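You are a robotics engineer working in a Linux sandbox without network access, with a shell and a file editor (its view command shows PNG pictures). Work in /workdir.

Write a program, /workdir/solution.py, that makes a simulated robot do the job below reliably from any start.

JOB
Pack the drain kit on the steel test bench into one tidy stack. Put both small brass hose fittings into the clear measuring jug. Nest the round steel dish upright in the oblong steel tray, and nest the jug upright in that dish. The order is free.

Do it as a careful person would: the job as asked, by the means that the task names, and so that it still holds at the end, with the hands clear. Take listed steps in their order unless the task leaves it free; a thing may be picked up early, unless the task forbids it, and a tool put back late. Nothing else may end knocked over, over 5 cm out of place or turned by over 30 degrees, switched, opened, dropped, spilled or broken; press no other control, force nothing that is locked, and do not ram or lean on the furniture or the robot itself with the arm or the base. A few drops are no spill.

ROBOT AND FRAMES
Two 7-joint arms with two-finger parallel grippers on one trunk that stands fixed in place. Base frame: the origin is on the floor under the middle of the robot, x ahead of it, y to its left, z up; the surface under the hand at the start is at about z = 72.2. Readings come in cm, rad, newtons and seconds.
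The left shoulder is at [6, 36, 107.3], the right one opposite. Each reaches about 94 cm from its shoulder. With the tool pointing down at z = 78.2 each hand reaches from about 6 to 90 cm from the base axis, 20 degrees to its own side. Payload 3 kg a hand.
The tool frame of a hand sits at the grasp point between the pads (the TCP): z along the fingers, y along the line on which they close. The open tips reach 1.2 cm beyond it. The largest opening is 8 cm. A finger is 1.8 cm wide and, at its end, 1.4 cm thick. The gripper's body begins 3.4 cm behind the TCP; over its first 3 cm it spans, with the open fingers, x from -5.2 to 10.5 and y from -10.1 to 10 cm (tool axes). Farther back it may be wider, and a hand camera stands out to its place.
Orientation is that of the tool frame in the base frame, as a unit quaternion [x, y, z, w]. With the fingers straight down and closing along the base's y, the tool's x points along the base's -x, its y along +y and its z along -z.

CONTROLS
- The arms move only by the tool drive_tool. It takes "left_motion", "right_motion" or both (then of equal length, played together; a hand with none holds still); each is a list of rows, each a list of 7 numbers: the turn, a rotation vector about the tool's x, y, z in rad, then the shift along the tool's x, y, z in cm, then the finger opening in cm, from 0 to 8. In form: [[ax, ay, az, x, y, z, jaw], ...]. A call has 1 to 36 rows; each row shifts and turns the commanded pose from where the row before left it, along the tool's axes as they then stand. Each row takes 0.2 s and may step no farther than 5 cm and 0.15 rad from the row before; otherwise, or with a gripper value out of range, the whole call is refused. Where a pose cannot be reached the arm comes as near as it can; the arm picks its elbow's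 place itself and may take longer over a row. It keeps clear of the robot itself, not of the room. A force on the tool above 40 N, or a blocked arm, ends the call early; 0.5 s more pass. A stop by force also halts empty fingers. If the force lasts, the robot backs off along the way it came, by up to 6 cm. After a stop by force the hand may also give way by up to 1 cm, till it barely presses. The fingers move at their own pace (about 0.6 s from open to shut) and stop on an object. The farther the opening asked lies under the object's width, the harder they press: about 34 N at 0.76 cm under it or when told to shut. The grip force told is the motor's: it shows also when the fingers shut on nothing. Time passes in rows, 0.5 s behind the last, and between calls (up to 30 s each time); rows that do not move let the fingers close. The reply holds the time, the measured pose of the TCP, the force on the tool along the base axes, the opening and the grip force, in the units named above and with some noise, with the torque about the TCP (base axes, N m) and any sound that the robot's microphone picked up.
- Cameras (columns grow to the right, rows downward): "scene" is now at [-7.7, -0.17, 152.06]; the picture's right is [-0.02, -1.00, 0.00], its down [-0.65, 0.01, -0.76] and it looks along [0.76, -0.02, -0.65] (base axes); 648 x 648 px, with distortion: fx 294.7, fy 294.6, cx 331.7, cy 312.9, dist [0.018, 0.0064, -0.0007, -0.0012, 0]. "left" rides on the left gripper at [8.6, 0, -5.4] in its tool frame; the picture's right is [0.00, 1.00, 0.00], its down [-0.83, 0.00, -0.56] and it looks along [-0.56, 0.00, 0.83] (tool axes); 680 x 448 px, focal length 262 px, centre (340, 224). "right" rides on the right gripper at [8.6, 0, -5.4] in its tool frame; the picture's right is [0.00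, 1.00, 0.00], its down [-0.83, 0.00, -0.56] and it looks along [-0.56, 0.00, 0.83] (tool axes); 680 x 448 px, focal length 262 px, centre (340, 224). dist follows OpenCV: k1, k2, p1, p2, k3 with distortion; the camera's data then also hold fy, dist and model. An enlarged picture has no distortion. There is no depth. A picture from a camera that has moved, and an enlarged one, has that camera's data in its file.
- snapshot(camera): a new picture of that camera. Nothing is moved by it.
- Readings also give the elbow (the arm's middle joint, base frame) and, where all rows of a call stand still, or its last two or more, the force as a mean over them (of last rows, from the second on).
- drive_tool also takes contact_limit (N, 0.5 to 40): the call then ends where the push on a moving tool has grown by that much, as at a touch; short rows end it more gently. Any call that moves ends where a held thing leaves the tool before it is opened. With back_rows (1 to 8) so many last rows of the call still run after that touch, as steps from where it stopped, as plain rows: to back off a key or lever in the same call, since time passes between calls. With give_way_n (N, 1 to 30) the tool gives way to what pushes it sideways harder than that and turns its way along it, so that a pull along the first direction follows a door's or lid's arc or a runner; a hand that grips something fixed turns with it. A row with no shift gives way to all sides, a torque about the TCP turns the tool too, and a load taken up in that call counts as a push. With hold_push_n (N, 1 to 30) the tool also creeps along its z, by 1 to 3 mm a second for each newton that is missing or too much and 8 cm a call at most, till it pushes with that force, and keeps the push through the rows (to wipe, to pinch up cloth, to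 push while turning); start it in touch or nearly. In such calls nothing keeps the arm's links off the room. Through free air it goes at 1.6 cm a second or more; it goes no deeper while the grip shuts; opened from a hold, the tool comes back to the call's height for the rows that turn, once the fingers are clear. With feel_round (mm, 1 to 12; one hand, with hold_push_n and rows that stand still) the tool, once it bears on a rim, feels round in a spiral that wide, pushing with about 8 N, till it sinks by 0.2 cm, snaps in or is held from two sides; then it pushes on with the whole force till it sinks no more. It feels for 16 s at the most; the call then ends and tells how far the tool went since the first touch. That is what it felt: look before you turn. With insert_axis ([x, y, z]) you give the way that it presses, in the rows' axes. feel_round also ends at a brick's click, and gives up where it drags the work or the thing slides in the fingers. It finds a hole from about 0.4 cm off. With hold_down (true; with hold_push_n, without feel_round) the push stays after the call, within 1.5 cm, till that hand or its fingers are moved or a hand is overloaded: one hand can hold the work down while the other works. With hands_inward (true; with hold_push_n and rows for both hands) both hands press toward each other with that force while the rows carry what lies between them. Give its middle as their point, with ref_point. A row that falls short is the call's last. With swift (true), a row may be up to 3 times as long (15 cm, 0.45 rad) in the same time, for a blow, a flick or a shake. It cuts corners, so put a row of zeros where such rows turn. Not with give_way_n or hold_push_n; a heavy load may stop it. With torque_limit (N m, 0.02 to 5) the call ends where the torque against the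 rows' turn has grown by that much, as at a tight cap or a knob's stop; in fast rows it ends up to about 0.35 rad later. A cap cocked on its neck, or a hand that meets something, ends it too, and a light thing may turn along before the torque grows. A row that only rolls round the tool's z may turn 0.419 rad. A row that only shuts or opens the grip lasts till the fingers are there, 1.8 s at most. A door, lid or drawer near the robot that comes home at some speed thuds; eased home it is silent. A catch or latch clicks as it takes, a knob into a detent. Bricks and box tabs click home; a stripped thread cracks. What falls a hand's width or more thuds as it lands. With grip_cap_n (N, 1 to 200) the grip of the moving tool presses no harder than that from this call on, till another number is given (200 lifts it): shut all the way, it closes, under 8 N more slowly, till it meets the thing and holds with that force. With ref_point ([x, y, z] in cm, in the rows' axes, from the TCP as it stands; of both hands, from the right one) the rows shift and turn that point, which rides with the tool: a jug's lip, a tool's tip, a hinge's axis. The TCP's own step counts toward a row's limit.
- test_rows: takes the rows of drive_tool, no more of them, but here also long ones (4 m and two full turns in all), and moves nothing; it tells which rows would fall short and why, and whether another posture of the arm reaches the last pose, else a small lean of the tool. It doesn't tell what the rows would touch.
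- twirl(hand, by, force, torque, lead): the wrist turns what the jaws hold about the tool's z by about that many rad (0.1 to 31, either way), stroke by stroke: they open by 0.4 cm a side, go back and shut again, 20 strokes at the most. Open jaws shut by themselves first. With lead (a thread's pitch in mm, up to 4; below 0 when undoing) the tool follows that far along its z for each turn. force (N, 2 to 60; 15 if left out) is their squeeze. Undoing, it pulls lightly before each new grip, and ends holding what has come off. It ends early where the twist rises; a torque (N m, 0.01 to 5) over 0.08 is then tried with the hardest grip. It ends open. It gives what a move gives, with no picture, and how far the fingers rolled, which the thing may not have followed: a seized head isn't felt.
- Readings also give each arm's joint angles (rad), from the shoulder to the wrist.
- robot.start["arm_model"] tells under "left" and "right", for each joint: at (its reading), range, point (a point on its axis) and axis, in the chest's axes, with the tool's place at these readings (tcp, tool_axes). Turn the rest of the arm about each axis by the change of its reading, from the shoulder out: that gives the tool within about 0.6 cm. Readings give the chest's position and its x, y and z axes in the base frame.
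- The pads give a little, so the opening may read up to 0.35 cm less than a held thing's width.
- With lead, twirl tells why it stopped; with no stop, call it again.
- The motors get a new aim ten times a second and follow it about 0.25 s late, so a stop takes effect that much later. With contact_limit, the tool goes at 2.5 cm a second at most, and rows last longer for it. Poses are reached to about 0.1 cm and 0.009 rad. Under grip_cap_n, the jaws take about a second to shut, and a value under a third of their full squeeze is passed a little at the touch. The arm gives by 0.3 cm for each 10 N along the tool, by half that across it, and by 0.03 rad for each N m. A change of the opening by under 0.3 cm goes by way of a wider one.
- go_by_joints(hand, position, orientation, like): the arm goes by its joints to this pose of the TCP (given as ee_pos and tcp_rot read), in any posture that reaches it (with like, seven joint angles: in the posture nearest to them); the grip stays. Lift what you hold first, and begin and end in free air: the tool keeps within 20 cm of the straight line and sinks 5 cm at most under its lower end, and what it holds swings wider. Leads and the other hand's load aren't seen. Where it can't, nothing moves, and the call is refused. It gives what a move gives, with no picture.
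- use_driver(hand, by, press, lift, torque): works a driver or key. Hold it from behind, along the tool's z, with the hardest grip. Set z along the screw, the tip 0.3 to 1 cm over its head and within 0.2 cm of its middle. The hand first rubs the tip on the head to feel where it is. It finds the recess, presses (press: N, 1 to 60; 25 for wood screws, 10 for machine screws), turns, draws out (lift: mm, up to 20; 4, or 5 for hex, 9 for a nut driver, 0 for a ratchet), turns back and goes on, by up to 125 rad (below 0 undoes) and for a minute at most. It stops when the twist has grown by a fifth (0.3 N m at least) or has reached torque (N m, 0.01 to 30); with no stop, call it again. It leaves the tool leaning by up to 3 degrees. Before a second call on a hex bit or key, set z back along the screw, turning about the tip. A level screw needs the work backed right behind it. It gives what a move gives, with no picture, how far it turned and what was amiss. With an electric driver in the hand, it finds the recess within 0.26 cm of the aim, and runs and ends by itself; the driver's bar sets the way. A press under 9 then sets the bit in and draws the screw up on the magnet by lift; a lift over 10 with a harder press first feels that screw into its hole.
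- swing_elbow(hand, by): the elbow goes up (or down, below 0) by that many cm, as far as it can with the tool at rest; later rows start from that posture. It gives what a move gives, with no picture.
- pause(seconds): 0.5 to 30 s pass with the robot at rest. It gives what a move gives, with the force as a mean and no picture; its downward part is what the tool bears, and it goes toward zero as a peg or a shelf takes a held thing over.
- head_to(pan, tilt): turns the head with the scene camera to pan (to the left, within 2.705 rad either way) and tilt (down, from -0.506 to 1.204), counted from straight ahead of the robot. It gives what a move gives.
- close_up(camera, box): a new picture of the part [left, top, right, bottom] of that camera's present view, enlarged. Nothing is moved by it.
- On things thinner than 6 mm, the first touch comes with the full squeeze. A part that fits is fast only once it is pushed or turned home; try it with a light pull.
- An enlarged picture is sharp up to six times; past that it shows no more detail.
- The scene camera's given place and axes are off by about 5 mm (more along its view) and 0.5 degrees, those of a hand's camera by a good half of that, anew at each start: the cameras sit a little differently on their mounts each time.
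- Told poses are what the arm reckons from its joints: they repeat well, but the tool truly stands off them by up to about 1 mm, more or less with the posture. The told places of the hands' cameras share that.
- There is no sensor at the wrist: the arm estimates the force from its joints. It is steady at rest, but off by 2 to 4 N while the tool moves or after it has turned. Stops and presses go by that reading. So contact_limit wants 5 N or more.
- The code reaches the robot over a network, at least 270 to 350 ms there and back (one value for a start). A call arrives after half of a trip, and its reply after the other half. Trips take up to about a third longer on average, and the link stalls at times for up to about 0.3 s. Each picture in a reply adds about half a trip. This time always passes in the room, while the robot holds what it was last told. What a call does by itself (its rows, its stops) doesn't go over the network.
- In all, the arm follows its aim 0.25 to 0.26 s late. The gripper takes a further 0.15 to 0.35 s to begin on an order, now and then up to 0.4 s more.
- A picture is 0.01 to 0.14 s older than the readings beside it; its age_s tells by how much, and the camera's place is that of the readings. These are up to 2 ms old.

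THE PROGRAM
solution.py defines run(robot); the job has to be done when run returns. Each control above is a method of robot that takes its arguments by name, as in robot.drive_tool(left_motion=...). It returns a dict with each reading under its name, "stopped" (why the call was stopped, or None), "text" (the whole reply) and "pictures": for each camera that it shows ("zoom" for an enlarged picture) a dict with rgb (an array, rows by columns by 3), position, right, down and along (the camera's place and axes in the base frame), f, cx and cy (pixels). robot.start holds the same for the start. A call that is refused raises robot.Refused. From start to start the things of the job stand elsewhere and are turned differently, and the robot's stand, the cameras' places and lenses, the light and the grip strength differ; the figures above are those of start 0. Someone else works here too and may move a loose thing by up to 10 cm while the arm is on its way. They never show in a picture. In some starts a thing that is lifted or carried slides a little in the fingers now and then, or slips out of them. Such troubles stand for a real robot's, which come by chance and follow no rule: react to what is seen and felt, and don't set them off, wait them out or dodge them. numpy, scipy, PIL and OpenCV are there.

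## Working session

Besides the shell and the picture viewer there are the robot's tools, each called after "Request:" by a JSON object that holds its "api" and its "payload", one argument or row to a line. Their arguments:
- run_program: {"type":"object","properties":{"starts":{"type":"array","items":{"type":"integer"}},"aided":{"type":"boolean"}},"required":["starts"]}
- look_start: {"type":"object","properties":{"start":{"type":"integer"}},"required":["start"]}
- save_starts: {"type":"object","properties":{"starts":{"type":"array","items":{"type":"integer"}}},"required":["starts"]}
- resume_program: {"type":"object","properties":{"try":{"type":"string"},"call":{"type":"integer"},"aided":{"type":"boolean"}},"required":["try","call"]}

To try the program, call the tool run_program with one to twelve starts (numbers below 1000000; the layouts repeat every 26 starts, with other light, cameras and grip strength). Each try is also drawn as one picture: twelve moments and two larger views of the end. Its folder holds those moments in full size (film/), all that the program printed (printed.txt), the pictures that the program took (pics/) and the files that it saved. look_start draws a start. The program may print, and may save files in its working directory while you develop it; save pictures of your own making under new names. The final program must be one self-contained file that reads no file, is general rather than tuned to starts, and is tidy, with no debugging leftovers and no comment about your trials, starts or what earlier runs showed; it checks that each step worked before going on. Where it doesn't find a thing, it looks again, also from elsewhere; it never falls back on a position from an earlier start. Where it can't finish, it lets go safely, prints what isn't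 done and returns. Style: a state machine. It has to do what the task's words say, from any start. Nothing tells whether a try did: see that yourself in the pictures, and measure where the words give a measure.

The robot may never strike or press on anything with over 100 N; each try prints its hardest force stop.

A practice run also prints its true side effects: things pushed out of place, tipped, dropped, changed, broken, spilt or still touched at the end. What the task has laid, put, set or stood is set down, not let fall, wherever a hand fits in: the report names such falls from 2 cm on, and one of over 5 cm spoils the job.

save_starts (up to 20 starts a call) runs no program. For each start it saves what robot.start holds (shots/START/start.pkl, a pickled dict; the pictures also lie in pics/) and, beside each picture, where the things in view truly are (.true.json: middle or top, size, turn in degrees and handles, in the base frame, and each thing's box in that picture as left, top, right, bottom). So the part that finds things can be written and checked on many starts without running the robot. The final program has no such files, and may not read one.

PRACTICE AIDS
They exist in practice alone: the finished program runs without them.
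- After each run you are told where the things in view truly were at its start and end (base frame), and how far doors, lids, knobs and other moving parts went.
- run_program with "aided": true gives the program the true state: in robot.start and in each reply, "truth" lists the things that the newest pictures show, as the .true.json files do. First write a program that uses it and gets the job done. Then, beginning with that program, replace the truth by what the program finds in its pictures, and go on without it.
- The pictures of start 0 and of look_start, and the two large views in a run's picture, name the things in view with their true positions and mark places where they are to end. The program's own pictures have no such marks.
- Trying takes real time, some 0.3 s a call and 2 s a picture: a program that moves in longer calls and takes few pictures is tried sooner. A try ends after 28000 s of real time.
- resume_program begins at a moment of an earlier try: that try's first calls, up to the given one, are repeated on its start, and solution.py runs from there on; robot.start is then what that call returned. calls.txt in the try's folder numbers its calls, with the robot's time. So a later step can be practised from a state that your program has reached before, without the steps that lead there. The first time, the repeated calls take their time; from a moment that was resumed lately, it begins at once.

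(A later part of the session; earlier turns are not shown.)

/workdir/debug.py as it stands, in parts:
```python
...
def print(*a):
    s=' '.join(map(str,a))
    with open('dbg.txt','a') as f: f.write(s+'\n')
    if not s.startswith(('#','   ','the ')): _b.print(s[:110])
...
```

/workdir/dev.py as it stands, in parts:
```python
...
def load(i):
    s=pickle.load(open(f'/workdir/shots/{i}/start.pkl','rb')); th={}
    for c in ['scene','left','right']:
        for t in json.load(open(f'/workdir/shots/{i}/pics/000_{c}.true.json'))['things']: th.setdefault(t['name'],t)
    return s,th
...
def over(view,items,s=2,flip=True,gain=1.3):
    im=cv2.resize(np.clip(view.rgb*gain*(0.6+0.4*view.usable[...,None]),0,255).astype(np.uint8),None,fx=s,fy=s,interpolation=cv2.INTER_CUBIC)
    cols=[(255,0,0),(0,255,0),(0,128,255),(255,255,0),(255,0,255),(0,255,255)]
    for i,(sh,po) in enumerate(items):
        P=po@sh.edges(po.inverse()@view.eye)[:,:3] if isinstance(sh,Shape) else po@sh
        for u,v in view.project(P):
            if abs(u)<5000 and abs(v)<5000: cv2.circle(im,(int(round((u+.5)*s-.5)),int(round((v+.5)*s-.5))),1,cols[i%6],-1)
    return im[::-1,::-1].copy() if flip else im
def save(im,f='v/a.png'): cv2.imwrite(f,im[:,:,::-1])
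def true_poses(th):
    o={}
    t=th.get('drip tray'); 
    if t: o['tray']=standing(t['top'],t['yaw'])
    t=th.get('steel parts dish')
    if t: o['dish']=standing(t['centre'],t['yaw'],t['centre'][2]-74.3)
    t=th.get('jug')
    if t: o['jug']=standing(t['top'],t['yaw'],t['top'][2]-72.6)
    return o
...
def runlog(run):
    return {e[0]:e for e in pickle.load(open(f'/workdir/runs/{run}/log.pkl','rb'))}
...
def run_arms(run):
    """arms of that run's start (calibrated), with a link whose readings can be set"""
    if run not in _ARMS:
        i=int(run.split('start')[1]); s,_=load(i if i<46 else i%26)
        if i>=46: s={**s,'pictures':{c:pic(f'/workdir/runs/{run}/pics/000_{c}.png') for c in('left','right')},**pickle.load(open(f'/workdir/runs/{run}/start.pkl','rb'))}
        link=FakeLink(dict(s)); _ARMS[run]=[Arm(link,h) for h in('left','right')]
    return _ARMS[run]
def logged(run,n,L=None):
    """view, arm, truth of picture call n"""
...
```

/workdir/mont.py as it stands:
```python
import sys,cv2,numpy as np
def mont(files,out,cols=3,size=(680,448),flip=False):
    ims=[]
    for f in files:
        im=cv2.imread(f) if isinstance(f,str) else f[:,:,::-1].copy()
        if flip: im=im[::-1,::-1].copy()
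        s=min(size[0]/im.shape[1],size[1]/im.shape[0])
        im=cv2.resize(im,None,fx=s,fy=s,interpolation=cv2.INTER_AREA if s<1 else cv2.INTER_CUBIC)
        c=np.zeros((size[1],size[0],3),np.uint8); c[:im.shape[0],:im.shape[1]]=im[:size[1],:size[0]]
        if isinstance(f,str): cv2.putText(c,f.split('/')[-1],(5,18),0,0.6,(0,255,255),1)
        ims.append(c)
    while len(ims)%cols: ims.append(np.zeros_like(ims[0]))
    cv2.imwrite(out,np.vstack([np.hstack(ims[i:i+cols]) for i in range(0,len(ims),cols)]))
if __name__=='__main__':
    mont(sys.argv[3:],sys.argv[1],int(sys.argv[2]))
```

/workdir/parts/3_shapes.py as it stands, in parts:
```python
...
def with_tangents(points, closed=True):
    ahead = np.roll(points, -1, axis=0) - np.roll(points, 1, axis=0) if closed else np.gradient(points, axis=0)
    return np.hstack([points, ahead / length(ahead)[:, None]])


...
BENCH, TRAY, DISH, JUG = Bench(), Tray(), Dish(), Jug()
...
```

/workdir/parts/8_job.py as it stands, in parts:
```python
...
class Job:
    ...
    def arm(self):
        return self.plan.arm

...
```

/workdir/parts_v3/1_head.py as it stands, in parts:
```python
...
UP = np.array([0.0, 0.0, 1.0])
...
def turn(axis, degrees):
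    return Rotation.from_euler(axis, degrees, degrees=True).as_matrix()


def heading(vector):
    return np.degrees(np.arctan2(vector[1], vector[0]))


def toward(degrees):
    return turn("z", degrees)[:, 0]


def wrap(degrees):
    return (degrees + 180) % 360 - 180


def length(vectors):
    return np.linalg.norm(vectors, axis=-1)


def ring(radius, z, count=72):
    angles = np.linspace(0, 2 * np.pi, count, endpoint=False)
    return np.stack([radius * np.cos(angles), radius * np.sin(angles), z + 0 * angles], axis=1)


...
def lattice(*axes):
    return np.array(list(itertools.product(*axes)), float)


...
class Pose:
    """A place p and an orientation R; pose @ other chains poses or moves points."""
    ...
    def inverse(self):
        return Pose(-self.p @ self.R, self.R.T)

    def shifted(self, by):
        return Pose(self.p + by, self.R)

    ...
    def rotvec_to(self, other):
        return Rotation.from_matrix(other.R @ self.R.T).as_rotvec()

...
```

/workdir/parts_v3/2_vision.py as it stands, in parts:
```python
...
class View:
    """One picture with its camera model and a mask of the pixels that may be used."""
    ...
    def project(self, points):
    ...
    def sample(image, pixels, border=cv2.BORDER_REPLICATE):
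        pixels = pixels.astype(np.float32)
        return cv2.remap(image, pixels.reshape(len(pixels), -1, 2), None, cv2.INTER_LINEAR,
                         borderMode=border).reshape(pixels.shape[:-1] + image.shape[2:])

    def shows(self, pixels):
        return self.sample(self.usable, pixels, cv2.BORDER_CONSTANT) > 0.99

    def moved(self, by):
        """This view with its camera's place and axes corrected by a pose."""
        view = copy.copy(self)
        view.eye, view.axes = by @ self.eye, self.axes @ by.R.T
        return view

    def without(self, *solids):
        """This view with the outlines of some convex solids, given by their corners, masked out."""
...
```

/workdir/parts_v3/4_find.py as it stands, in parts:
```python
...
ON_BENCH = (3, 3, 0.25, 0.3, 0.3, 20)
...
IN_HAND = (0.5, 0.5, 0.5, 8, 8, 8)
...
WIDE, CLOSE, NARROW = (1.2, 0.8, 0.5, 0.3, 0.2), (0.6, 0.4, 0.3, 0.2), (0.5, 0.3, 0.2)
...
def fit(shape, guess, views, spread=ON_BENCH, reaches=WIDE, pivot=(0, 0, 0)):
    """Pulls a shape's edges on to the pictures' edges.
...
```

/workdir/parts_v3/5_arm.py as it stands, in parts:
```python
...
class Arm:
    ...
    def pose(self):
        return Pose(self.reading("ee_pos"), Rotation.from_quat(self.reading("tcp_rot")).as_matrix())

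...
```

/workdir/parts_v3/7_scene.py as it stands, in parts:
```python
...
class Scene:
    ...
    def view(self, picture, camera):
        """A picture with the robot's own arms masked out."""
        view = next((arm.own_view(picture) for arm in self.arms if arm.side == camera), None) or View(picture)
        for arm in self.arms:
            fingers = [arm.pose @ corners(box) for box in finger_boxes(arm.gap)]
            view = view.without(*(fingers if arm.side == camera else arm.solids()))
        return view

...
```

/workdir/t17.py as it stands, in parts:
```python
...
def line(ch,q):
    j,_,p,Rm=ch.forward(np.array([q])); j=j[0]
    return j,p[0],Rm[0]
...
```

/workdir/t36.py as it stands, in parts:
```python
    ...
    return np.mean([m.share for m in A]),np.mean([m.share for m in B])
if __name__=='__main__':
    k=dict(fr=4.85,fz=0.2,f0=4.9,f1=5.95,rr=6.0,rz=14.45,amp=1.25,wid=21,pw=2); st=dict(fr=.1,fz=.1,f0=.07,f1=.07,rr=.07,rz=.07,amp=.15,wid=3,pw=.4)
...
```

View /workdir/v/a.png

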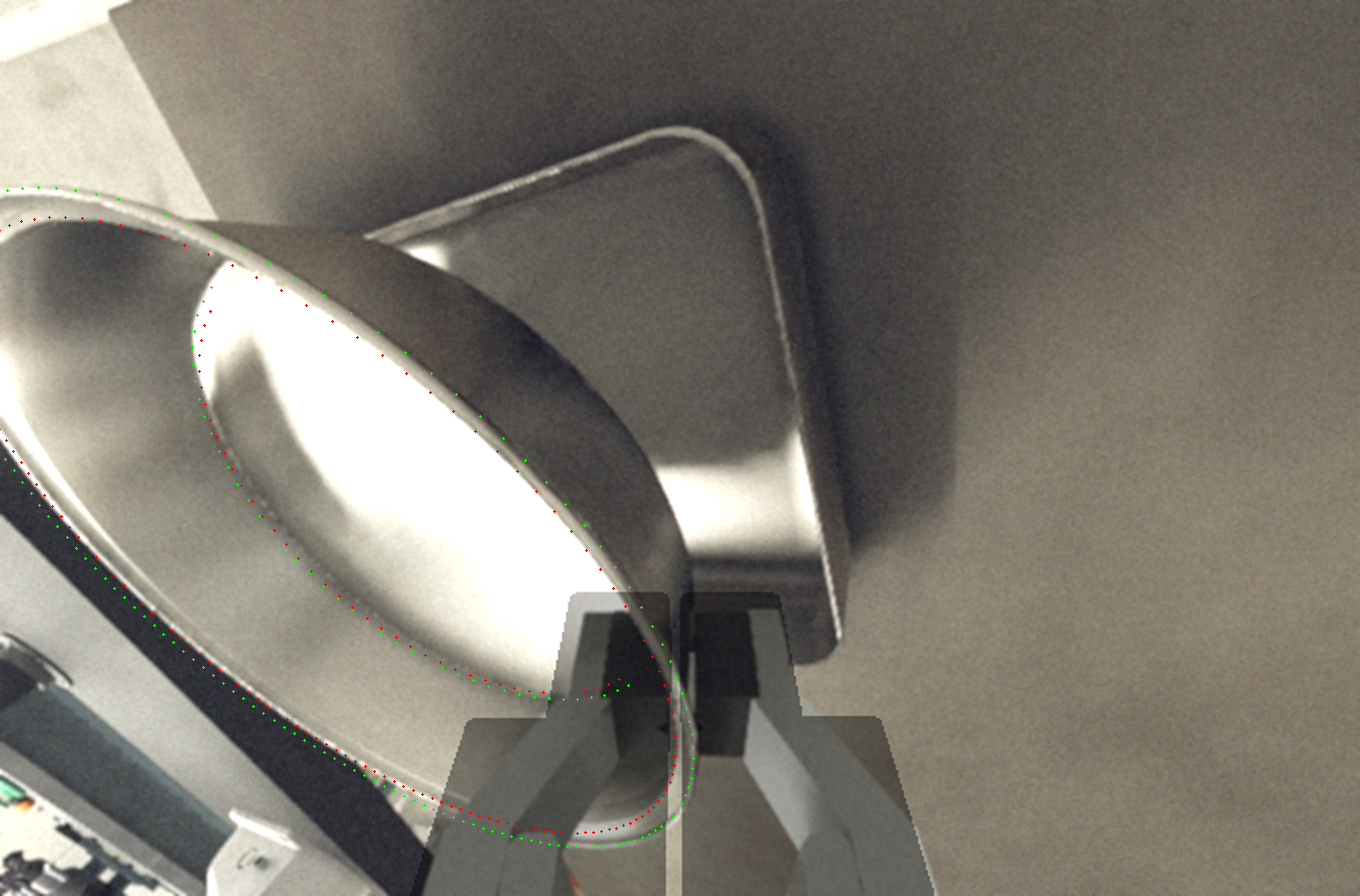

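```bash
cd /workdir && nproc && cat > t40.py <<'EOF'
from dev import *
import os
D=[]
for run in sorted(os.listdir('runs')):
    if run<'024' or not os.path.exists(f'runs/{run}/fits.pkl') or not os.path.exists(f'runs/{run}/log.pkl'): continue
    L=runlog(run); F=pickle.load(open(f'runs/{run}/fits.pkl','rb'))
    try: run_arms(run)
    except Exception as e: print(run,e); continue
    for n in sorted(L):
        fs=[f for f in F if f[0]==n and f[1]=='Dish' and len(f[4])>=3]
        if not fs: continue
        try: v,arm,th=logged(run,n,L)
        except Exception as e: print(run,n,e); continue
        if 'steel parts dish' not in th: continue
        tr=[f for f in F if f[0]==n and f[1]=='Tray']
        D.append(dict(run=run,n=n,view=v,tool=arm.pose,gap=arm.gap,guess=Pose(fs[0][2],fs[0][3]),th=th,tray=Pose(tr[0][2],tr[0][3]) if tr else None,kind=L[n][1]))
print(len(D),sum(d['tray'] is not None for d in D))
pickle.dump([{**d,'view':d['view'].__dict__,'tool':(d['tool'].p,d['tool'].R),'guess':(d['guess'].p,d['guess'].R),'tray':d['tray'] and (d['tray'].p,d['tray'].R)} for d in D],open('held.pkl','wb'))
for d in D:
    h=d['guess'].inverse()@d['tool']; t=d['th']['steel parts dish']
    print(d['run'],d['n'],d['kind'][0],'r %.2f z %.2f'%(length(h.p[:2]),h.p[2]),'true r %.2f z %.2f'%(length((d['tool'].p-t['centre'])[:2]),d['tool'].p[2]-t['centre'][2]+2.1),t['tilt'],d['gap']) if d['tray'] else 0
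EOF
python t40.py
```

```text
2
110 37
028_start10 63 s r 6.59 z 2.93 true r 6.74 z 3.04 1 0.26
028_start11 85 s r 6.85 z 3.29 true r 6.90 z 3.08 0 0.3
028_start11 87 s r 7.02 z 3.43 true r 6.88 z 3.27 1 0.3
028_start2 67 s r 6.33 z 3.47 true r 6.84 z 3.33 2 0.26
028_start2 69 s r 6.20 z 3.12 true r 6.84 z 3.29 1 0.26
028_start23 84 s r 6.84 z 3.11 true r 6.85 z 3.21 1 0.28
028_start24 139 s r 7.18 z 2.99 true r 6.87 z 3.10 1 0.46
028_start3 60 s r 6.24 z 3.03 true r 6.93 z 3.16 1 0.47
028_start3 82 s r 6.74 z 3.33 true r 6.82 z 3.29 2 0.27
028_start5 66 s r 6.62 z 2.99 true r 6.93 z 3.40 1 0.47
028_start5 68 s r 6.52 z 2.79 true r 6.97 z 3.25 1 0.47
028_start6 108 s r 6.54 z 3.39 true r 6.84 z 3.27 1 0.27
028_start8 60 s r 6.58 z 3.20 true r 6.83 z 3.11 0 0.4
028_start9 65 s r 6.23 z 2.86 true r 6.82 z 3.34 2 0.27
028_start9 84 s r 6.86 z 3.59 true r 7.29 z 3.89 0 0.49
029_start2 124 s r 6.90 z 3.42 true r 6.87 z 3.41 0 0.26
029_start24 116 s r 7.03 z 3.90 true r 7.13 z 3.93 0 0.43
030_start12 78 s r 7.08 z 3.02 true r 6.77 z 3.13 0 0.42
030_start13 67 s r 7.26 z 3.41 true r 6.83 z 3.15 6 0.26
030_start13 69 s r 7.27 z 3.34 true r 6.83 z 3.23 1 0.26
030_start13 71 s r 7.76 z 3.61 true r 6.89 z 3.30 2 0.26
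030_start13 95 s r 7.28 z 3.60 true r 6.91 z 3.32 1 0.43
030_start13 115 s r 7.27 z 3.43 true r 6.81 z 3.10 1 0.46
030_start13 135 s r 6.78 z 3.10 true r 6.89 z 3.12 0 0.35
030_start13 137 s r 7.20 z 3.36 true r 6.82 z 3.27 1 0.35
030_start13 139 s r 7.24 z 3.65 true r 6.85 z 3.38 2 0.35
030_start13 159 s r 6.98 z 3.35 true r 6.83 z 3.23 1 0.26
030_start13 179 s r 7.21 z 3.61 true r 6.84 z 3.36 2 0.26
030_start14 66 s r 6.93 z 3.20 true r 6.99 z 3.29 0 0.46
030_start15 64 s r 6.72 z 3.16 true r 6.90 z 3.21 0 0.26
030_start17 64 s r 6.84 z 3.06 true r 6.86 z 3.21 0 0.33
030_start18 76 s r 6.81 z 3.01 true r 6.77 z 3.11 0 0.26
030_start19 66 s r 6.84 z 3.04 true r 6.79 z 3.16 1 0.27
030_start20 65 s r 6.93 z 3.10 true r 6.83 z 3.12 0 0.26
030_start21 76 s r 6.65 z 3.03 true r 6.87 z 3.17 0 0.27
030_start22 102 s r 6.88 z 3.02 true r 6.75 z 3.07 1 0.39
030_start25 67 s r 6.77 z 3.24 true r 6.87 z 3.20 0 0.27
```

```bash
cd /workdir && cat > t41.py <<'EOF'
from dev import *
D=pickle.load(open('held.pkl','rb'))
for d in D:
    v=View.__new__(View); v.__dict__=d['view']; d['view']=v; d['tool']=Pose(*d['tool']); d['guess']=Pose(*d['guess']); d['tray']=d['tray'] and Pose(*d['tray'])
class Held(Dish):
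    def __init__(s,rims=((7.5,4.15),),floor=(6.25,1.25),n=144,flank=None):
        super().__init__(); s.rims=np.vstack([with_tangents(ring(r,z,n)) for r,z in rims]); s.floor=with_tangents(ring(*floor,72)); s.flank=flank
        if len(rims)>1: s.rims=s.rims.reshape(len(rims),n,6).transpose(1,0,2).reshape(-1,6)
    def edges(s,eye):
        floor=s.floor; sight=eye-floor[:,:3]
        passes=floor[:,:2]+sight[:,:2]*(s.height-floor[:,2:3])/np.maximum(sight[:,2:],0.1)
        out=[s.rims,floor[length(passes)<s.radius-0.6]]
        if s.flank:
            f=with_tangents(ring(*s.flank,72)); sight=eye-f[:,:3]
            passes=f[:,:2]+sight[:,:2]*(s.height-f[:,2:3])/np.maximum(sight[:,2:],0.1)
            out.append(f[(length(passes)>s.radius+0.3)&((sight[:,:2]*f[:,:2]).sum(1)>0)])
        return np.vstack(out)
CH=np.vstack([lattice([0],(0,-2,2,-6,6,-12,12),(0,0.7,1.4)),lattice((-2,2,-5,5),[0],[0])])
def method(shape=DISH,sp=None,wall=6.85,slope=0.35,changes=CH,reaches=CLOSE,sl=0.5):
    def f(d):
        tool=d['tool']; hold=d['guess'].inverse()@tool; view=d['view']
        def merit(m):
            found=m.pose.inverse()@tool if sp is None else m.pose.inverse()
            return m.share-0.25*length(hold.rotvec_to(found))-0.03*length(found.p-hold.p)
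        holds=[hold.shifted(s*UP)@Pose(R=turn('xy',(a,b))) for a,b,s in changes]
        if sp is None: return max((fit(shape,tool@h.inverse(),[view],IN_HAND,reaches,h.p) for h in holds),key=merit)
        holds=[Pose((wall+slope*(h.p[2]-3.25))*toward(heading(h.p))+h.p[2]*UP,h.R) for h in holds]
        v=view.moved(tool.inverse())
        m=max((fit(shape,h.inverse(),[v],(sl,sp,sl,8,8,8),reaches,h.p) for h in holds),key=merit); m.pose=tool@m.pose
        return m
    return f
def trial(f,name,verbose=False,only=True):
    E=[];A=[];t0=time.time()
    for d in D:
        if only and not d['tray']: continue
        m=f(d); t=d['th']['steel parts dish']; c=m.pose@[0,0,2.1]; e=c-t['centre']; o=''
        if d['tray']:
            tr=fit(TRAY,d['tray'],[d['view'].without(m.pose@DISH.skin)],ON_BENCH,CLOSE); tt=d['th']['drip tray']
            R=turn('z',tr.pose.yaw); e=((c-tr.pose.p)-(np.array(t['centre'])-tt['top']+[0,0,0.4]))@R
            e[:2]*=np.sign((tr.pose.inverse()@(d['tool']@Arm.CAMERA))[:2])
        E.append([*e,m.pose.tilt-t['tilt'],m.share])
        if verbose: print(d['run'],d['n'],np.array(E[-1]))
    E=np.array(E); print(f"{name:22s} mean {E.mean(0)} sd {E.std(0)} max {np.abs(E).max(0)[:4]} n>.15 {(np.abs(E[:,0])>.15).sum()} {time.time()-t0:.0f}s",flush=True)
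if __name__=='__main__':
    trial(method(),'now')
    trial(method(sp=0.06),'radial',True)
    two=((7.5,4.15),(7.17,4.2))
    trial(method(Held(two,n=96)),'band')
    trial(method(Held(two,n=96),sp=0.06),'band radial',True)
EOF
python t41.py
```

```text
now                    mean [-0.09 -0.16  0.02 -0.24  0.66] sd [0.18 0.35 0.15 0.6  0.11] max [0.49 1.11 0.31 1.76] n>.15 10 40s
028_start10 63 [-0.05  0.02  0.08  0.06  0.79]
028_start11 85 [-0.02  0.03  0.01  0.56  0.61]
028_start11 87 [-0.12  0.01  0.07 -0.76  0.62]
028_start2 67 [ 0.15 -0.12  0.19 -0.92  0.7 ]
028_start2 69 [ 0.13 -0.12  0.22 -0.07  0.7 ]
028_start23 84 [-0.03 -0.03  0.13  0.02  0.71]
028_start24 139 [0.33 0.22 0.25 0.64 0.62]
028_start3 60 [ 0.05  0.13  0.09 -0.59  0.65]
028_start3 82 [-0.07 -0.04  0.09 -0.64  0.67]
028_start5 66 [-0.03 -0.01  0.09  0.11  0.7 ]
028_start5 68 [ 0.04  0.07  0.11 -0.65  0.73]
028_start6 108 [ 0.03  0.12  0.08 -0.14  0.71]
028_start8 60 [-0.06  0.11  0.02  0.26  0.61]
028_start9 65 [ 0.04  0.13  0.11 -0.77  0.81]
028_start9 84 [0.35 0.18 0.04 0.28 0.96]
029_start2 124 [-0.08 -0.11 -0.06  0.31  0.67]
029_start24 116 [0.02 0.11 0.22 0.15 0.75]
030_start12 78 [-0.14  0.45  0.27  0.85  0.48]
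030_start13 67 [-0.15 -0.08  0.06 -0.42  0.62]
030_start13 69 [-0.14 -0.08  0.01 -0.11  0.41]
030_start13 71 [-0.16 -0.04  0.11 -0.11  0.58]
030_start13 95 [-0.36 -0.14 -0.01  0.09  0.52]
030_start13 115 [-0.4  -0.21  0.    0.16  0.45]
030_start13 135 [-0.08  0.03  0.07  0.37  0.53]
030_start13 137 [-0.13 -0.09  0.09  0.08  0.55]
030_start13 139 [-0.43 -0.21 -0.03 -1.03  0.47]
030_start13 159 [-0.39 -0.28 -0.09 -0.57  0.44]
030_start13 179 [-0.43 -0.32 -0.02 -0.78  0.45]
030_start14 66 [-0.14  0.17  0.19  0.3   0.75]
030_start15 64 [-0.03 -0.1   0.05  0.24  0.64]
030_start17 64 [-0.05  0.06  0.17  0.16  0.74]
030_start18 76 [-0.02  0.2   0.16  0.05  0.78]
030_start19 66 [-0.12  0.2   0.17 -0.62  0.73]
030_start20 65 [-0.02  0.08  0.12  0.16  0.74]
030_start21 76 [-0.08 -0.01  0.09  0.24  0.68]
030_start22 102 [-0.02  0.09  0.18 -0.97  0.57]
030_start25 67 [-0.05  0.01  0.1   0.37  0.72]
radial                 mean [-0.07  0.01  0.09 -0.1   0.64] sd [0.17 0.15 0.08 0.48 0.12] max [0.43 0.45 0.27 1.03] n>.15 8 29s
band                   mean [-0.   -0.06  0.08 -0.19  0.54] sd [0.14 0.34 0.15 0.68 0.08] max [0.37 1.33 0.51 1.71] n>.15 8 37s
028_start10 63 [ 0.03  0.09  0.14 -0.02  0.62]
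028_start11 85 [-0.02  0.03  0.01  0.68  0.49]
028_start11 87 [-0.12  0.02  0.07 -0.66  0.48]
028_start2 67 [ 0.16 -0.11  0.21 -0.99  0.58]
028_start2 69 [ 0.17 -0.09  0.26 -0.16  0.58]
028_start23 84 [ 0.02  0.07  0.2  -0.3   0.55]
028_start24 139 [0.3  0.2  0.21 0.39 0.55]
028_start3 60 [ 0.25  0.08  0.19 -0.7   0.58]
028_start3 82 [-0.06 -0.02  0.11 -0.78  0.47]
028_start5 66 [0.07 0.02 0.15 0.38 0.59]
028_start5 68 [ 0.14  0.08  0.17 -0.38  0.61]
028_start6 108 [ 0.09  0.15  0.12 -0.34  0.6 ]
028_start8 60 [0.08 0.24 0.13 0.55 0.54]
028_start9 65 [ 0.06  0.12  0.12 -0.73  0.66]
028_start9 84 [0.58 0.2  0.03 0.31 0.72]
029_start2 124 [-0.08 -0.14 -0.07  0.61  0.45]
029_start24 116 [0.03 0.08 0.21 0.39 0.52]
030_start12 78 [0.07 0.62 0.36 1.34 0.49]
030_start13 67 [ 0.05 -0.    0.05 -0.88  0.61]
030_start13 69 [0.17 0.05 0.02 0.07 0.46]
030_start13 71 [ 0.06  0.04  0.09 -0.61  0.55]
030_start13 95 [-0.21 -0.15 -0.1  -0.68  0.45]
030_start13 115 [-0.15 -0.1   0.02 -0.2   0.45]
030_start13 135 [-0.01  0.02  0.01  0.43  0.46]
030_start13 137 [-0.08 -0.1   0.04 -0.51  0.42]
030_start13 139 [-0.19 -0.11  0.02 -1.11  0.44]
030_start13 159 [-0.13 -0.06  0.07 -0.13  0.46]
030_start13 179 [-0.2  -0.17  0.09 -0.57  0.49]
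030_start14 66 [-0.11  0.21  0.23  0.42  0.58]
030_start15 64 [ 0.03 -0.04  0.1   0.24  0.48]
030_start17 64 [-0.04  0.06  0.18  0.21  0.54]
030_start18 76 [-0.02  0.22  0.17  0.05  0.68]
030_start19 66 [-0.12  0.2   0.16 -0.69  0.56]
030_start20 65 [-0.01  0.09  0.12  0.16  0.53]
030_start21 76 [-0.08 -0.01  0.1   0.29  0.53]
030_start22 102 [ 0.06  0.15  0.23 -0.68  0.48]
030_start25 67 [-0.04  0.03  0.12  0.35  0.59]
band radial            mean [ 0.02  0.05  0.12 -0.11  0.54] sd [0.15 0.15 0.09 0.56 0.07] max [0.58 0.62 0.36 1.34] n>.15 9 43s
```

```bash
cd /workdir && cat > t42.py <<'EOF'
from t41 import *
two=((7.5,4.15),(7.17,4.2)); sh=Held(two,n=96,flank=(6.55,0.9))
ims=[]
for key in [('028_start9',84),('028_start24',139),('028_start3',60),('030_start12',78)]:
    d=next(d for d in D if (d['run'],d['n'])==key)
    m=method(Held(two,n=96),sp=0.06)(d); t=d['th']['steel parts dish']
    T=Pose(np.array(t['centre'])-m.pose.R@[0,0,2.1],m.pose.R)
    ims.append(over(d['view'],[(sh,m.pose),(DISH,T)],s=2,flip=False,gain=1.2)[100:,:1000] if (d['tool'].inverse()@m.pose.p)[1]<0 else over(d['view'],[(sh,m.pose),(DISH,T)],s=2,flip=False,gain=1.2)[100:,360:])
save(np.vstack([np.hstack(ims[:2]),np.hstack(ims[2:])]))
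EOF
python t42.py
```

```text
(no output)
```

View /workdir/v/a.png

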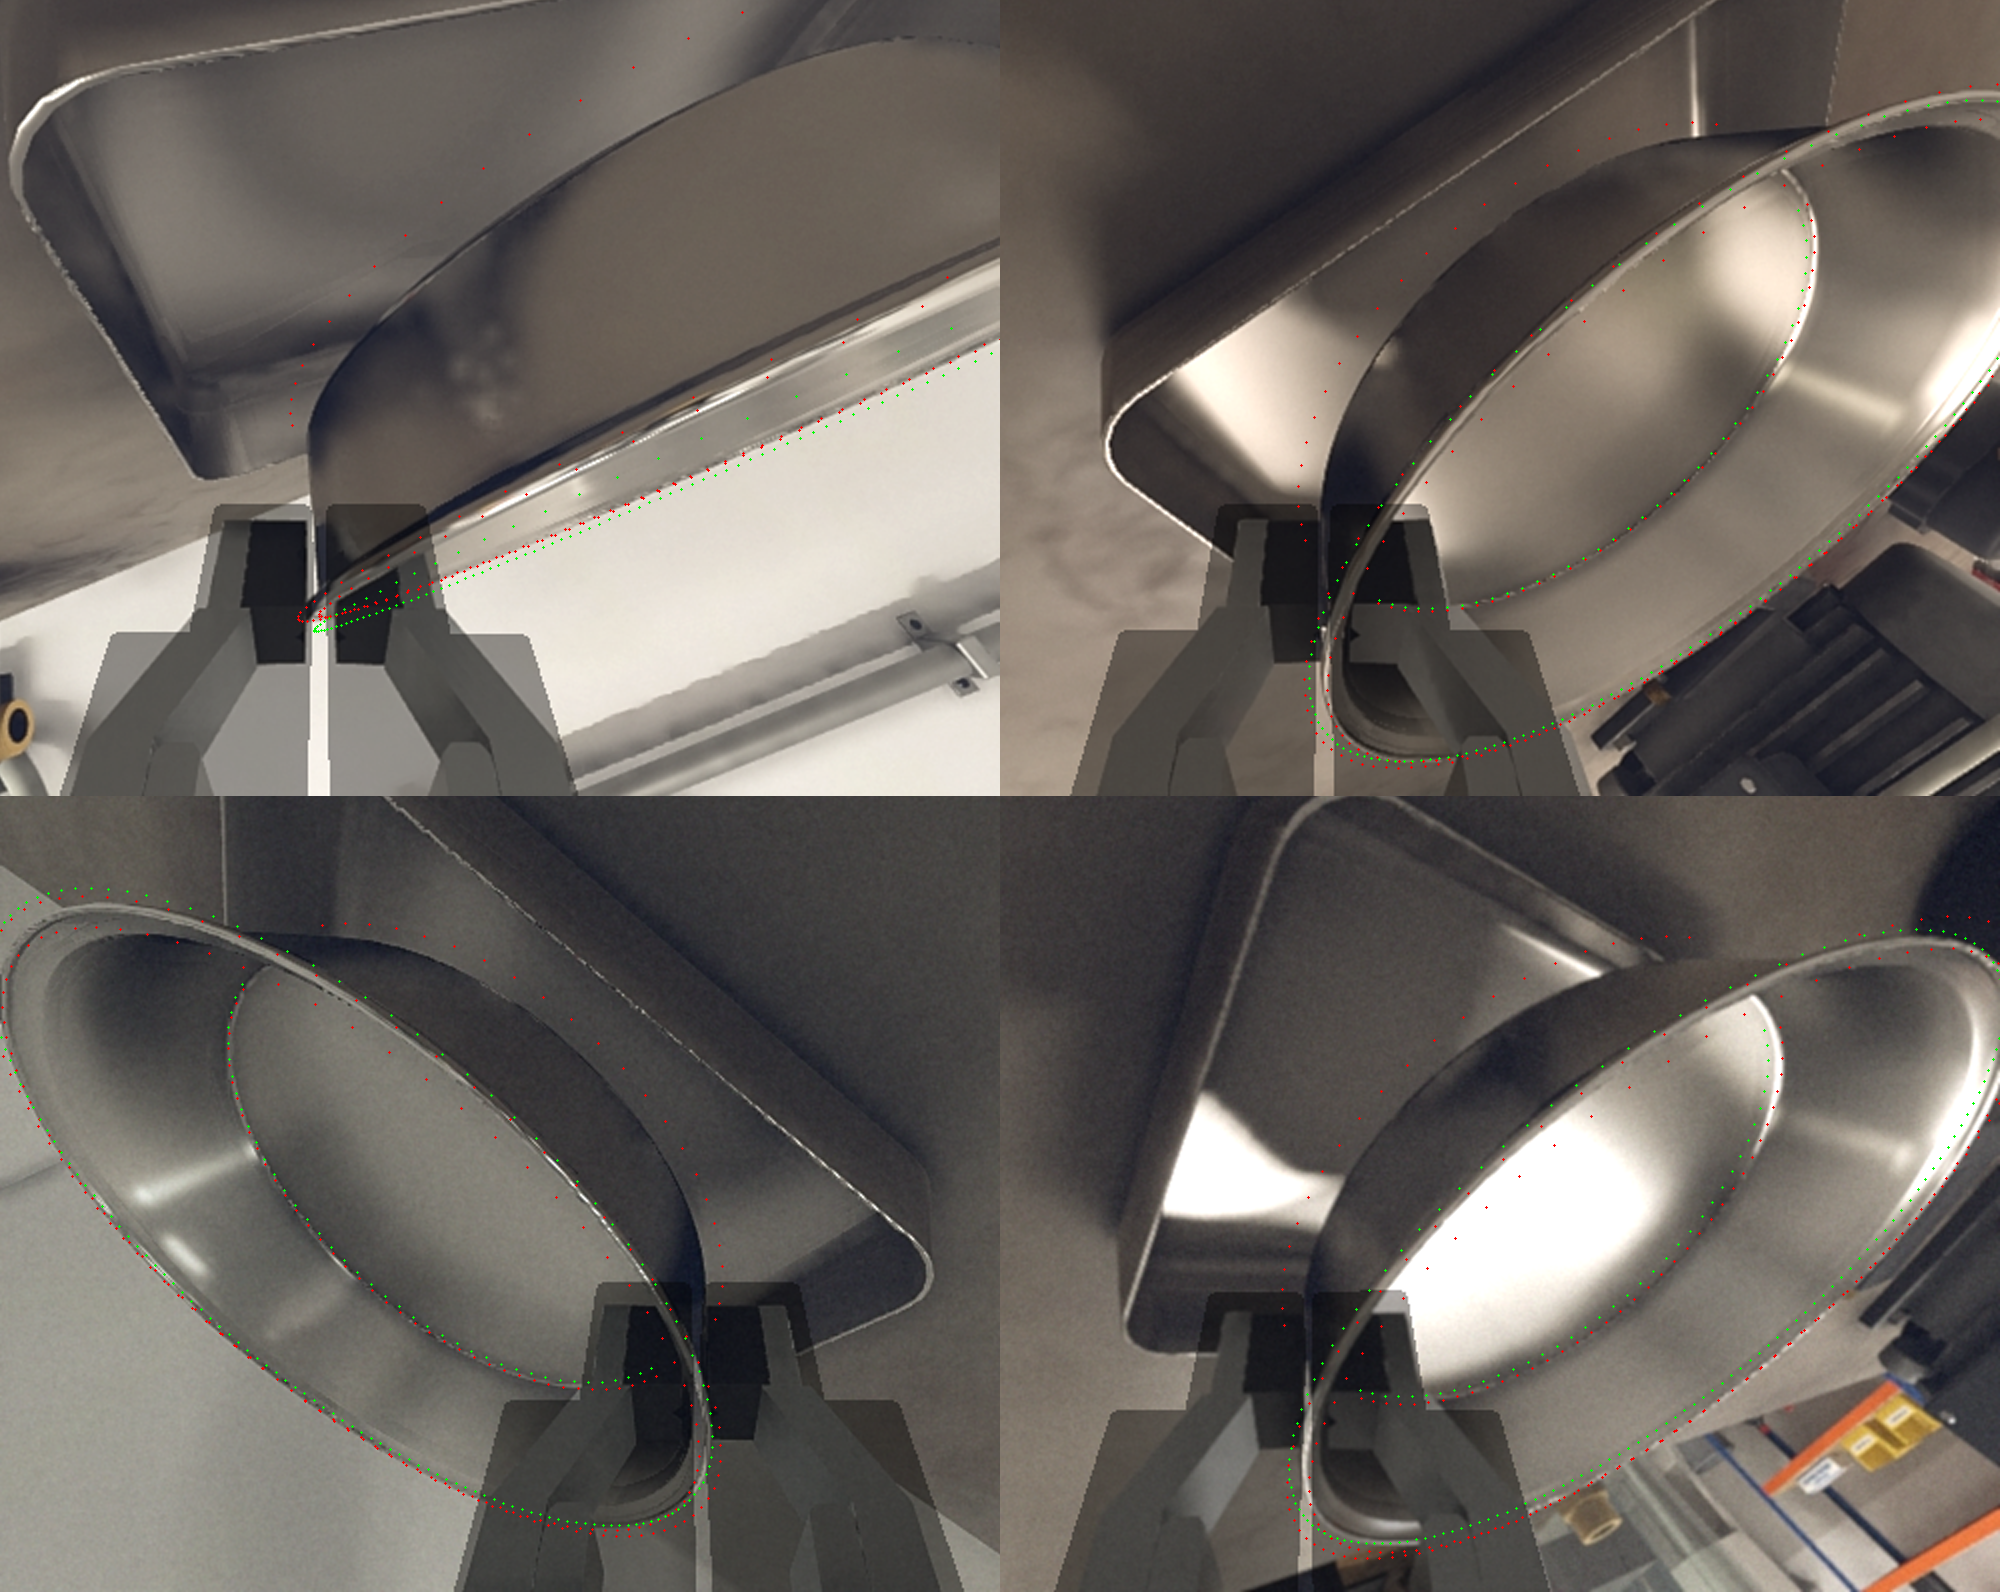

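```bash
cd /workdir && cat > t43.py <<'EOF'
from t41 import *
k=int(sys.argv[1])
V=[((6.25,1.25),.06),((6.3,1.2),.06),((6.2,1.2),.06),((6.3,1.35),.06),((6.15,1.1),.06),((6.25,1.25),.5)]
for fl,sp in V[k::2]:
    trial(method(Held(flank=fl),sp=sp),f'{fl} {sp}')
EOF
export OMP_NUM_THREADS=1; python t43.py 0 & python t43.py 1; wait
```

```text
(6.3, 1.2) 0.06        mean [ 0.    0.07  0.13 -0.03  0.55] sd [0.14 0.14 0.08 0.48 0.11] max [0.42 0.54 0.32 1.19] n>.15 10 53s
(6.25, 1.25) 0.06      mean [-0.02  0.04  0.11 -0.03  0.52] sd [0.18 0.16 0.09 0.53 0.09] max [0.46 0.59 0.34 1.34] n>.15 12 51s
(6.3, 1.35) 0.06       mean [-0.03  0.04  0.11 -0.05  0.52] sd [0.19 0.16 0.09 0.53 0.08] max [0.46 0.59 0.34 1.34] n>.15 13 53s
(6.2, 1.2) 0.06        mean [-0.03  0.05  0.11 -0.07  0.52] sd [0.18 0.16 0.09 0.51 0.09] max [0.46 0.57 0.33 1.21] n>.15 12 54s
(6.25, 1.25) 0.5       mean [-0.01  0.13  0.14  0.01  0.56] sd [0.21 0.32 0.14 0.68 0.08] max [0.5  0.78 0.34 1.73] n>.15 11 53s
(6.15, 1.1) 0.06       mean [-0.04  0.04  0.11 -0.05  0.52] sd [0.18 0.17 0.1  0.55 0.09] max [0.46 0.62 0.36 1.45] n>.15 12 53s
```

```bash
cd /workdir && cat > t44.py <<'EOF'
from t41 import *
import PIL.Image
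# accumulate edge strength over (r,z), per sector, with poses pinned to the truth
R_,Z_=np.arange(5.6,8.0,0.02),np.arange(0.4,4.8,0.02)
acc={k:np.zeros((len(Z_),len(R_))) for k in('near','far','side')}; cnt={k:np.zeros((len(Z_),len(R_))) for k in acc}
P=[]
for d in D:
    t=d['th']['steel parts dish']
    if not d['tray']: continue
    m=method(sp=0.06,changes=CH[::3])(d)
    T=Pose(np.array(t['centre'])-m.pose.R@[0,0,2.1],m.pose.R)
    m=fit(DISH,T,[d['view']],(.06,.06,.06,1,1,1),NARROW,(0,0,2.1)); P.append((m.pose.p,m.pose.R))
    v=d['view']; eye=m.pose.inverse()@v.eye
    if eye[2]<6: continue
    g=cv2.GaussianBlur(np.log(v.grey+10),None,0.8); gy,gx=np.gradient(g)
    for a in range(0,360,4):
        off=abs(wrap(a-heading(eye))); k='near' if off<45 else 'side' if off<110 else 'far'
        rr,zz=np.meshgrid(R_,Z_); pts=np.stack([rr*np.cos(np.radians(a)),rr*np.sin(np.radians(a)),zz],-1)
        px=v.project(m.pose@pts); tn=v.project(m.pose@(pts+0.05*toward(a+90)))-px; tn/=length(tn)[...,None]
        s=np.abs(v.sample(gx,px)*tn[...,1]-v.sample(gy,px)*tn[...,0]); ok=v.shows(px)
        acc[k]+=np.minimum(s,0.08)*ok; cnt[k]+=ok
pickle.dump(P,open('heldposes.pkl','wb'))
ims=[]
for k in acc:
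    a=acc[k]/np.maximum(cnt[k],1); a=np.uint8(np.clip(a/a.max(),0,1)*255); im=cv2.cvtColor(cv2.resize(a[::-1],None,fx=4,fy=4),cv2.COLOR_GRAY2RGB)
    for r in (6,6.5,7,7.5): x=int((r-5.6)/0.02*4+2); cv2.line(im,(x,0),(x,999),(255,0,0),1); cv2.putText(im,str(r),(x,15),0,.5,(255,255,0))
    for z in np.arange(.5,4.8,.5): y=im.shape[0]-int((z-.4)/0.02*4+2); cv2.line(im,(0,y),(999,y),(255,0,0),1); cv2.putText(im,str(z),(0,y),0,.5,(255,255,0))
    ims.append(im)
save(np.hstack(ims))
EOF
python t44.py
```

```text
(no output)
```

View /workdir/v/a.png

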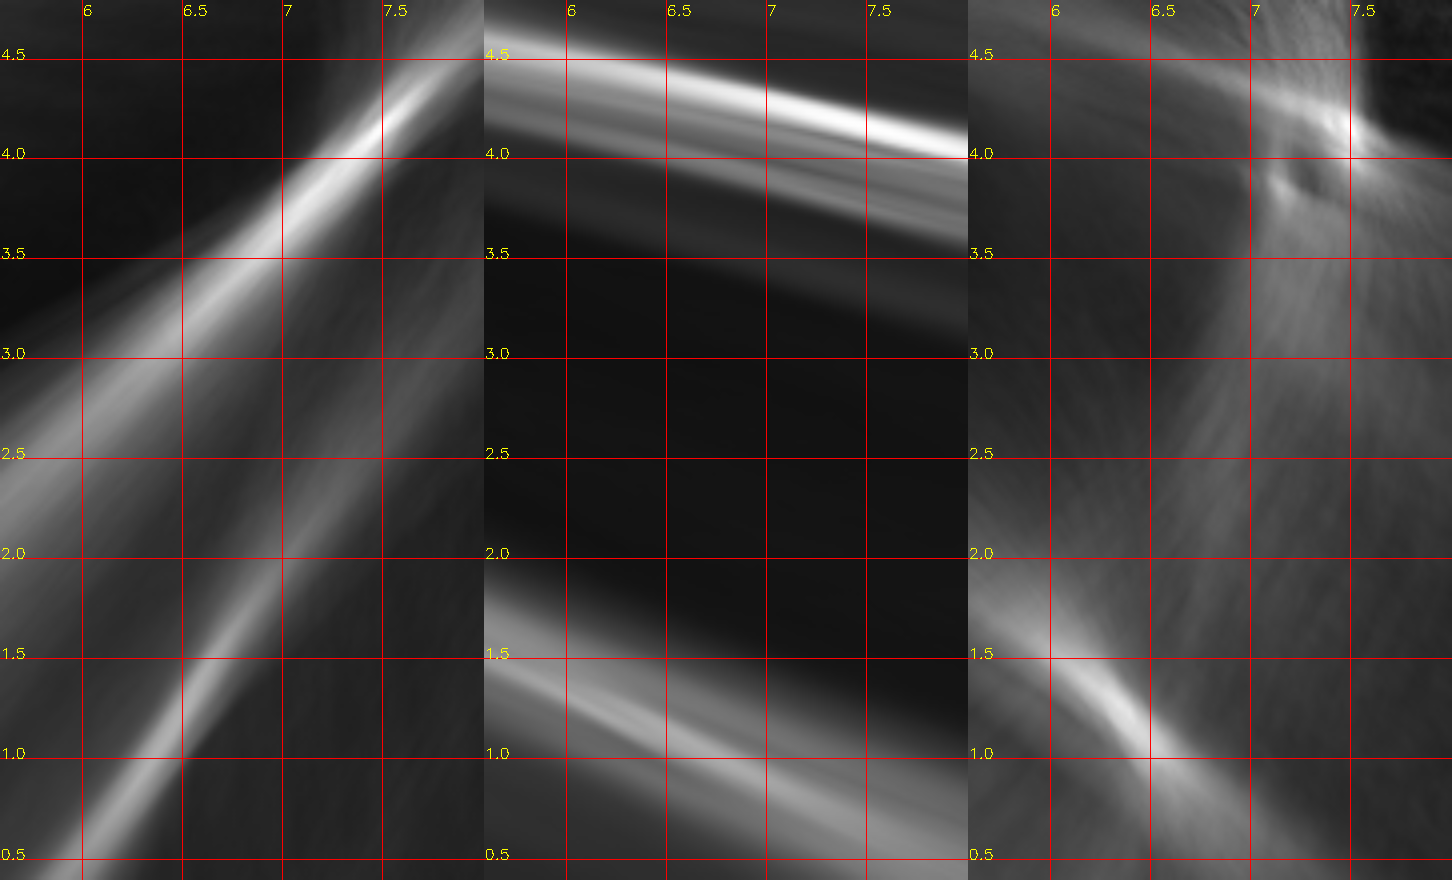

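```bash
cd /workdir && cat > t45.py <<'EOF'
from t41 import *
class H2(Dish):
    def __init__(s,rim=(7.5,4.15),inner=((6.32,1.25,72),),flank=(6.5,1.22,144),n=144):
        super().__init__(); s.rim=with_tangents(ring(*rim,n)); s.inner=np.vstack([with_tangents(ring(*i)) for i in inner]); s.flank=flank and with_tangents(ring(*flank))
        s.margin=np.concatenate([np.full(i[2],0.6 if i[1]<2 else 0.5) for i in inner])
    def passes(s,f,eye):
        sight=eye-f[:,:3]; return length(f[:,:2]+sight[:,:2]*(s.height-f[:,2:3])/np.maximum(sight[:,2:],0.1))
    def edges(s,eye):
        out=[s.rim,s.inner[s.passes(s.inner,eye)<s.radius-s.margin]]
        if s.flank is not None:
            f=s.flank; out.append(f[(s.passes(f,eye)>s.radius+0.3)&(((eye-f[:,:3])[:,:2]*f[:,:2]).sum(1)>0.3*6.5*(eye[2]-1.2))])
        return np.vstack(out)
if __name__=='__main__':
  k=int(sys.argv[1]); lip=((6.32,1.25,72),(7.15,3.85,72))
  V=[('flank',H2(),.06),('flank loose',H2(),.5),('lip',H2(inner=lip),.06),('lip loose',H2(inner=lip),.5),('flank .12',H2(),.12),('lip .12',H2(inner=lip),.12),('flank288',H2(flank=(6.5,1.22,288)),.1),('6.45',H2(flank=(6.45,1.22,144)),.1)]
  for name,sh,sp in V[k::2]: trial(method(sh,sp=sp),name)
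EOF
export OMP_NUM_THREADS=1; python t45.py 0 & python t45.py 1; wait
```

```text
flank                  mean [-0.06  0.03  0.1  -0.05  0.68] sd [0.08 0.09 0.06 0.46 0.1 ] max [0.21 0.4  0.27 0.92] n>.15 6 37s
flank loose            mean [-0.07  0.01  0.09 -0.05  0.71] sd [0.07 0.06 0.05 0.43 0.09] max [0.23 0.16 0.19 0.83] n>.15 4 38s
lip                    mean [-0.06  0.03  0.1  -0.06  0.66] sd [0.08 0.09 0.06 0.46 0.11] max [0.22 0.37 0.25 0.94] n>.15 6 52s
lip loose              mean [-0.06  0.01  0.09 -0.04  0.68] sd [0.07 0.06 0.06 0.42 0.1 ] max [0.23 0.15 0.19 0.81] n>.15 4 50s
flank .12              mean [-0.06  0.01  0.09 -0.06  0.7 ] sd [0.06 0.07 0.06 0.44 0.09] max [0.22 0.25 0.22 0.86] n>.15 4 50s
lip .12                mean [-0.06  0.01  0.1  -0.05  0.68] sd [0.07 0.06 0.06 0.43 0.1 ] max [0.23 0.16 0.2  0.87] n>.15 4 55s
flank288               mean [-0.06 -0.    0.08 -0.04  0.74] sd [0.06 0.06 0.07 0.48 0.08] max [0.2  0.18 0.19 1.37] n>.15 4 50s
6.45                   mean [-0.04  0.07  0.11 -0.05  0.71] sd [0.08 0.08 0.06 0.45 0.1 ] max [0.19 0.35 0.25 0.94] n>.15 3 46s
```

```bash
cd /workdir && cat > t46.py <<'EOF'
from t45 import *
sh=H2(flank=(6.5,1.22,216)); f=method(sh)
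out=[]
for d in D:
    m=f(d); t=d['th']['steel parts dish']; c=m.pose@[0,0,2.1]; e=c-t['centre']
    if not d['tray']:
        out.append([*(e@turn('z',heading(d['tool'].p-c))),m.pose.tilt-t['tilt'],m.share]); continue
    tr=fit(TRAY,d['tray'],[d['view'].without(m.pose@DISH.skin)],ON_BENCH,CLOSE); tt=d['th']['drip tray']; R=turn('z',tr.pose.yaw)
    cam=tr.pose.inverse()@(d['tool']@Arm.CAMERA); s=np.array([*np.sign(cam[:2]),1])
    et=(tr.pose.p-tt['top']+[0,0,.4])@R*s; ed=e@R*s
    print(d['run'][4:],d['n'],'rel',(ed-et)[:2],'tray',et,'cam',abs(cam[:2]).round(0),round(m.share,2),round(tr.share,2))
out=np.array(out); print(out.mean(0),out.std(0),np.abs(out).max(0),out[:,4].min())
EOF
python t46.py
```

```text
start10 63 rel [-0.05 -0.01] tray [ 0.16 -0.01 -0.07] cam [ 5. 11.] 0.83 0.83
start11 85 rel [-0.04  0.  ] tray [ 0.27  0.01 -0.16] cam [ 6. 10.] 0.68 0.79
start11 87 rel [-0.14  0.01] tray [ 0.29 -0.02 -0.16] cam [ 7. 11.] 0.67 0.82
start2 67 rel [ 0.07 -0.07] tray [-0.12  0.09  0.  ] cam [12.  1.] 0.79 0.76
start2 69 rel [ 0.01 -0.05] tray [-0.11  0.06  0.02] cam [11.  1.] 0.78 0.79
start23 84 rel [-0.04  0.01] tray [-0.04  0.02 -0.13] cam [ 6. 10.] 0.8 0.77
start24 139 rel [-0.01 -0.07] tray [-0.09 -0.19 -0.07] cam [12.  4.] 0.75 0.65
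start3 60 rel [-0.06 -0.04] tray [-0.19  0.1  -0.06] cam [12.  2.] 0.74 0.76
start3 82 rel [-0.03 -0.07] tray [ 0.06 -0.05 -0.04] cam [ 2. 11.] 0.77 0.79
start5 66 rel [-0.06 -0.03] tray [-0.13  0.13 -0.08] cam [11.  7.] 0.78 0.69
start5 68 rel [-0.03 -0.01] tray [-0.15  0.11 -0.09] cam [10.  7.] 0.78 0.66
start6 108 rel [0.01 0.  ] tray [ 0.02 -0.12  0.01] cam [8. 9.] 0.8 0.72
start8 60 rel [-0.1   0.02] tray [ 0.15 -0.11 -0.01] cam [8. 8.] 0.71 0.71
start9 65 rel [-0.    0.12] tray [ 0.04 -0.25 -0.15] cam [12.  3.] 0.83 0.85
start9 84 rel [-0.03  0.05] tray [ 0.05 -0.   -0.24] cam [10.  8.] 0.86 0.82
start2 124 rel [-0.11 -0.07] tray [0.33 0.18 0.03] cam [ 1. 11.] 0.77 0.68
start24 116 rel [0.04 0.01] tray [ 0.11 -0.04 -0.15] cam [ 6. 11.] 0.77 0.8
start12 78 rel [-0.09  0.15] tray [ 0.07 -0.42 -0.05] cam [ 5. 12.] 0.54 0.76
start13 67 rel [-0.08  0.02] tray [ 0.15  0.11 -0.07] cam [ 5. 12.] 0.65 0.6
start13 69 rel [-0.04  0.09] tray [ 0.14  0.1  -0.06] cam [ 5. 12.] 0.57 0.77
start13 71 rel [-0.07  0.09] tray [ 0.13  0.1  -0.06] cam [ 5. 12.] 0.64 0.76
start13 95 rel [-0.17  0.04] tray [ 0.18  0.11 -0.06] cam [ 6. 11.] 0.63 0.65
start13 115 rel [-0.18 -0.03] tray [ 0.21  0.1  -0.08] cam [ 6. 11.] 0.59 0.62
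start13 135 rel [-0.06  0.03] tray [ 0.13  0.07 -0.05] cam [ 6. 10.] 0.64 0.57
start13 137 rel [-0.12 -0.04] tray [ 0.12  0.09 -0.08] cam [ 6. 10.] 0.63 0.63
start13 139 rel [-0.18 -0.06] tray [ 0.13  0.09 -0.05] cam [ 6. 10.] 0.64 0.64
start13 159 rel [-0.13  0.1 ] tray [ 0.12  0.09 -0.04] cam [ 6. 11.] 0.65 0.75
start13 179 rel [-0.21 -0.  ] tray [ 0.18  0.16 -0.09] cam [ 6. 11.] 0.66 0.61
start14 66 rel [-0.1   0.02] tray [ 0.11 -0.02 -0.09] cam [ 4. 12.] 0.86 0.66
start15 64 rel [-0.05 -0.03] tray [-0.15  0.09 -0.15] cam [ 6. 11.] 0.74 0.81
start17 64 rel [-0.05  0.03] tray [-0.01 -0.03 -0.03] cam [ 4. 11.] 0.84 0.73
start18 76 rel [-0.05 -0.02] tray [ 0.12 -0.15 -0.01] cam [ 5. 11.] 0.77 0.8
start19 66 rel [-0.09  0.05] tray [ 0.25 -0.13 -0.02] cam [ 6. 11.] 0.78 0.82
start20 65 rel [-0.01  0.01] tray [-0.09 -0.08 -0.06] cam [ 6. 11.] 0.77 0.81
start21 76 rel [-0.08 -0.01] tray [-0.    0.1  -0.05] cam [ 6. 11.] 0.79 0.91
start22 102 rel [ 0.02 -0.08] tray [ 0.07 -0.13 -0.12] cam [ 6. 11.] 0.62 0.86
start25 67 rel [-0.07 -0.01] tray [ 0.12  0.02 -0.16] cam [ 5. 11.] 0.72 0.86
[-0.04  0.01  0.   -0.13  0.71] [0.11 0.11 0.07 0.44 0.07] [0.27 0.3  0.18 0.97 0.88] 0.5883092850932888
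```

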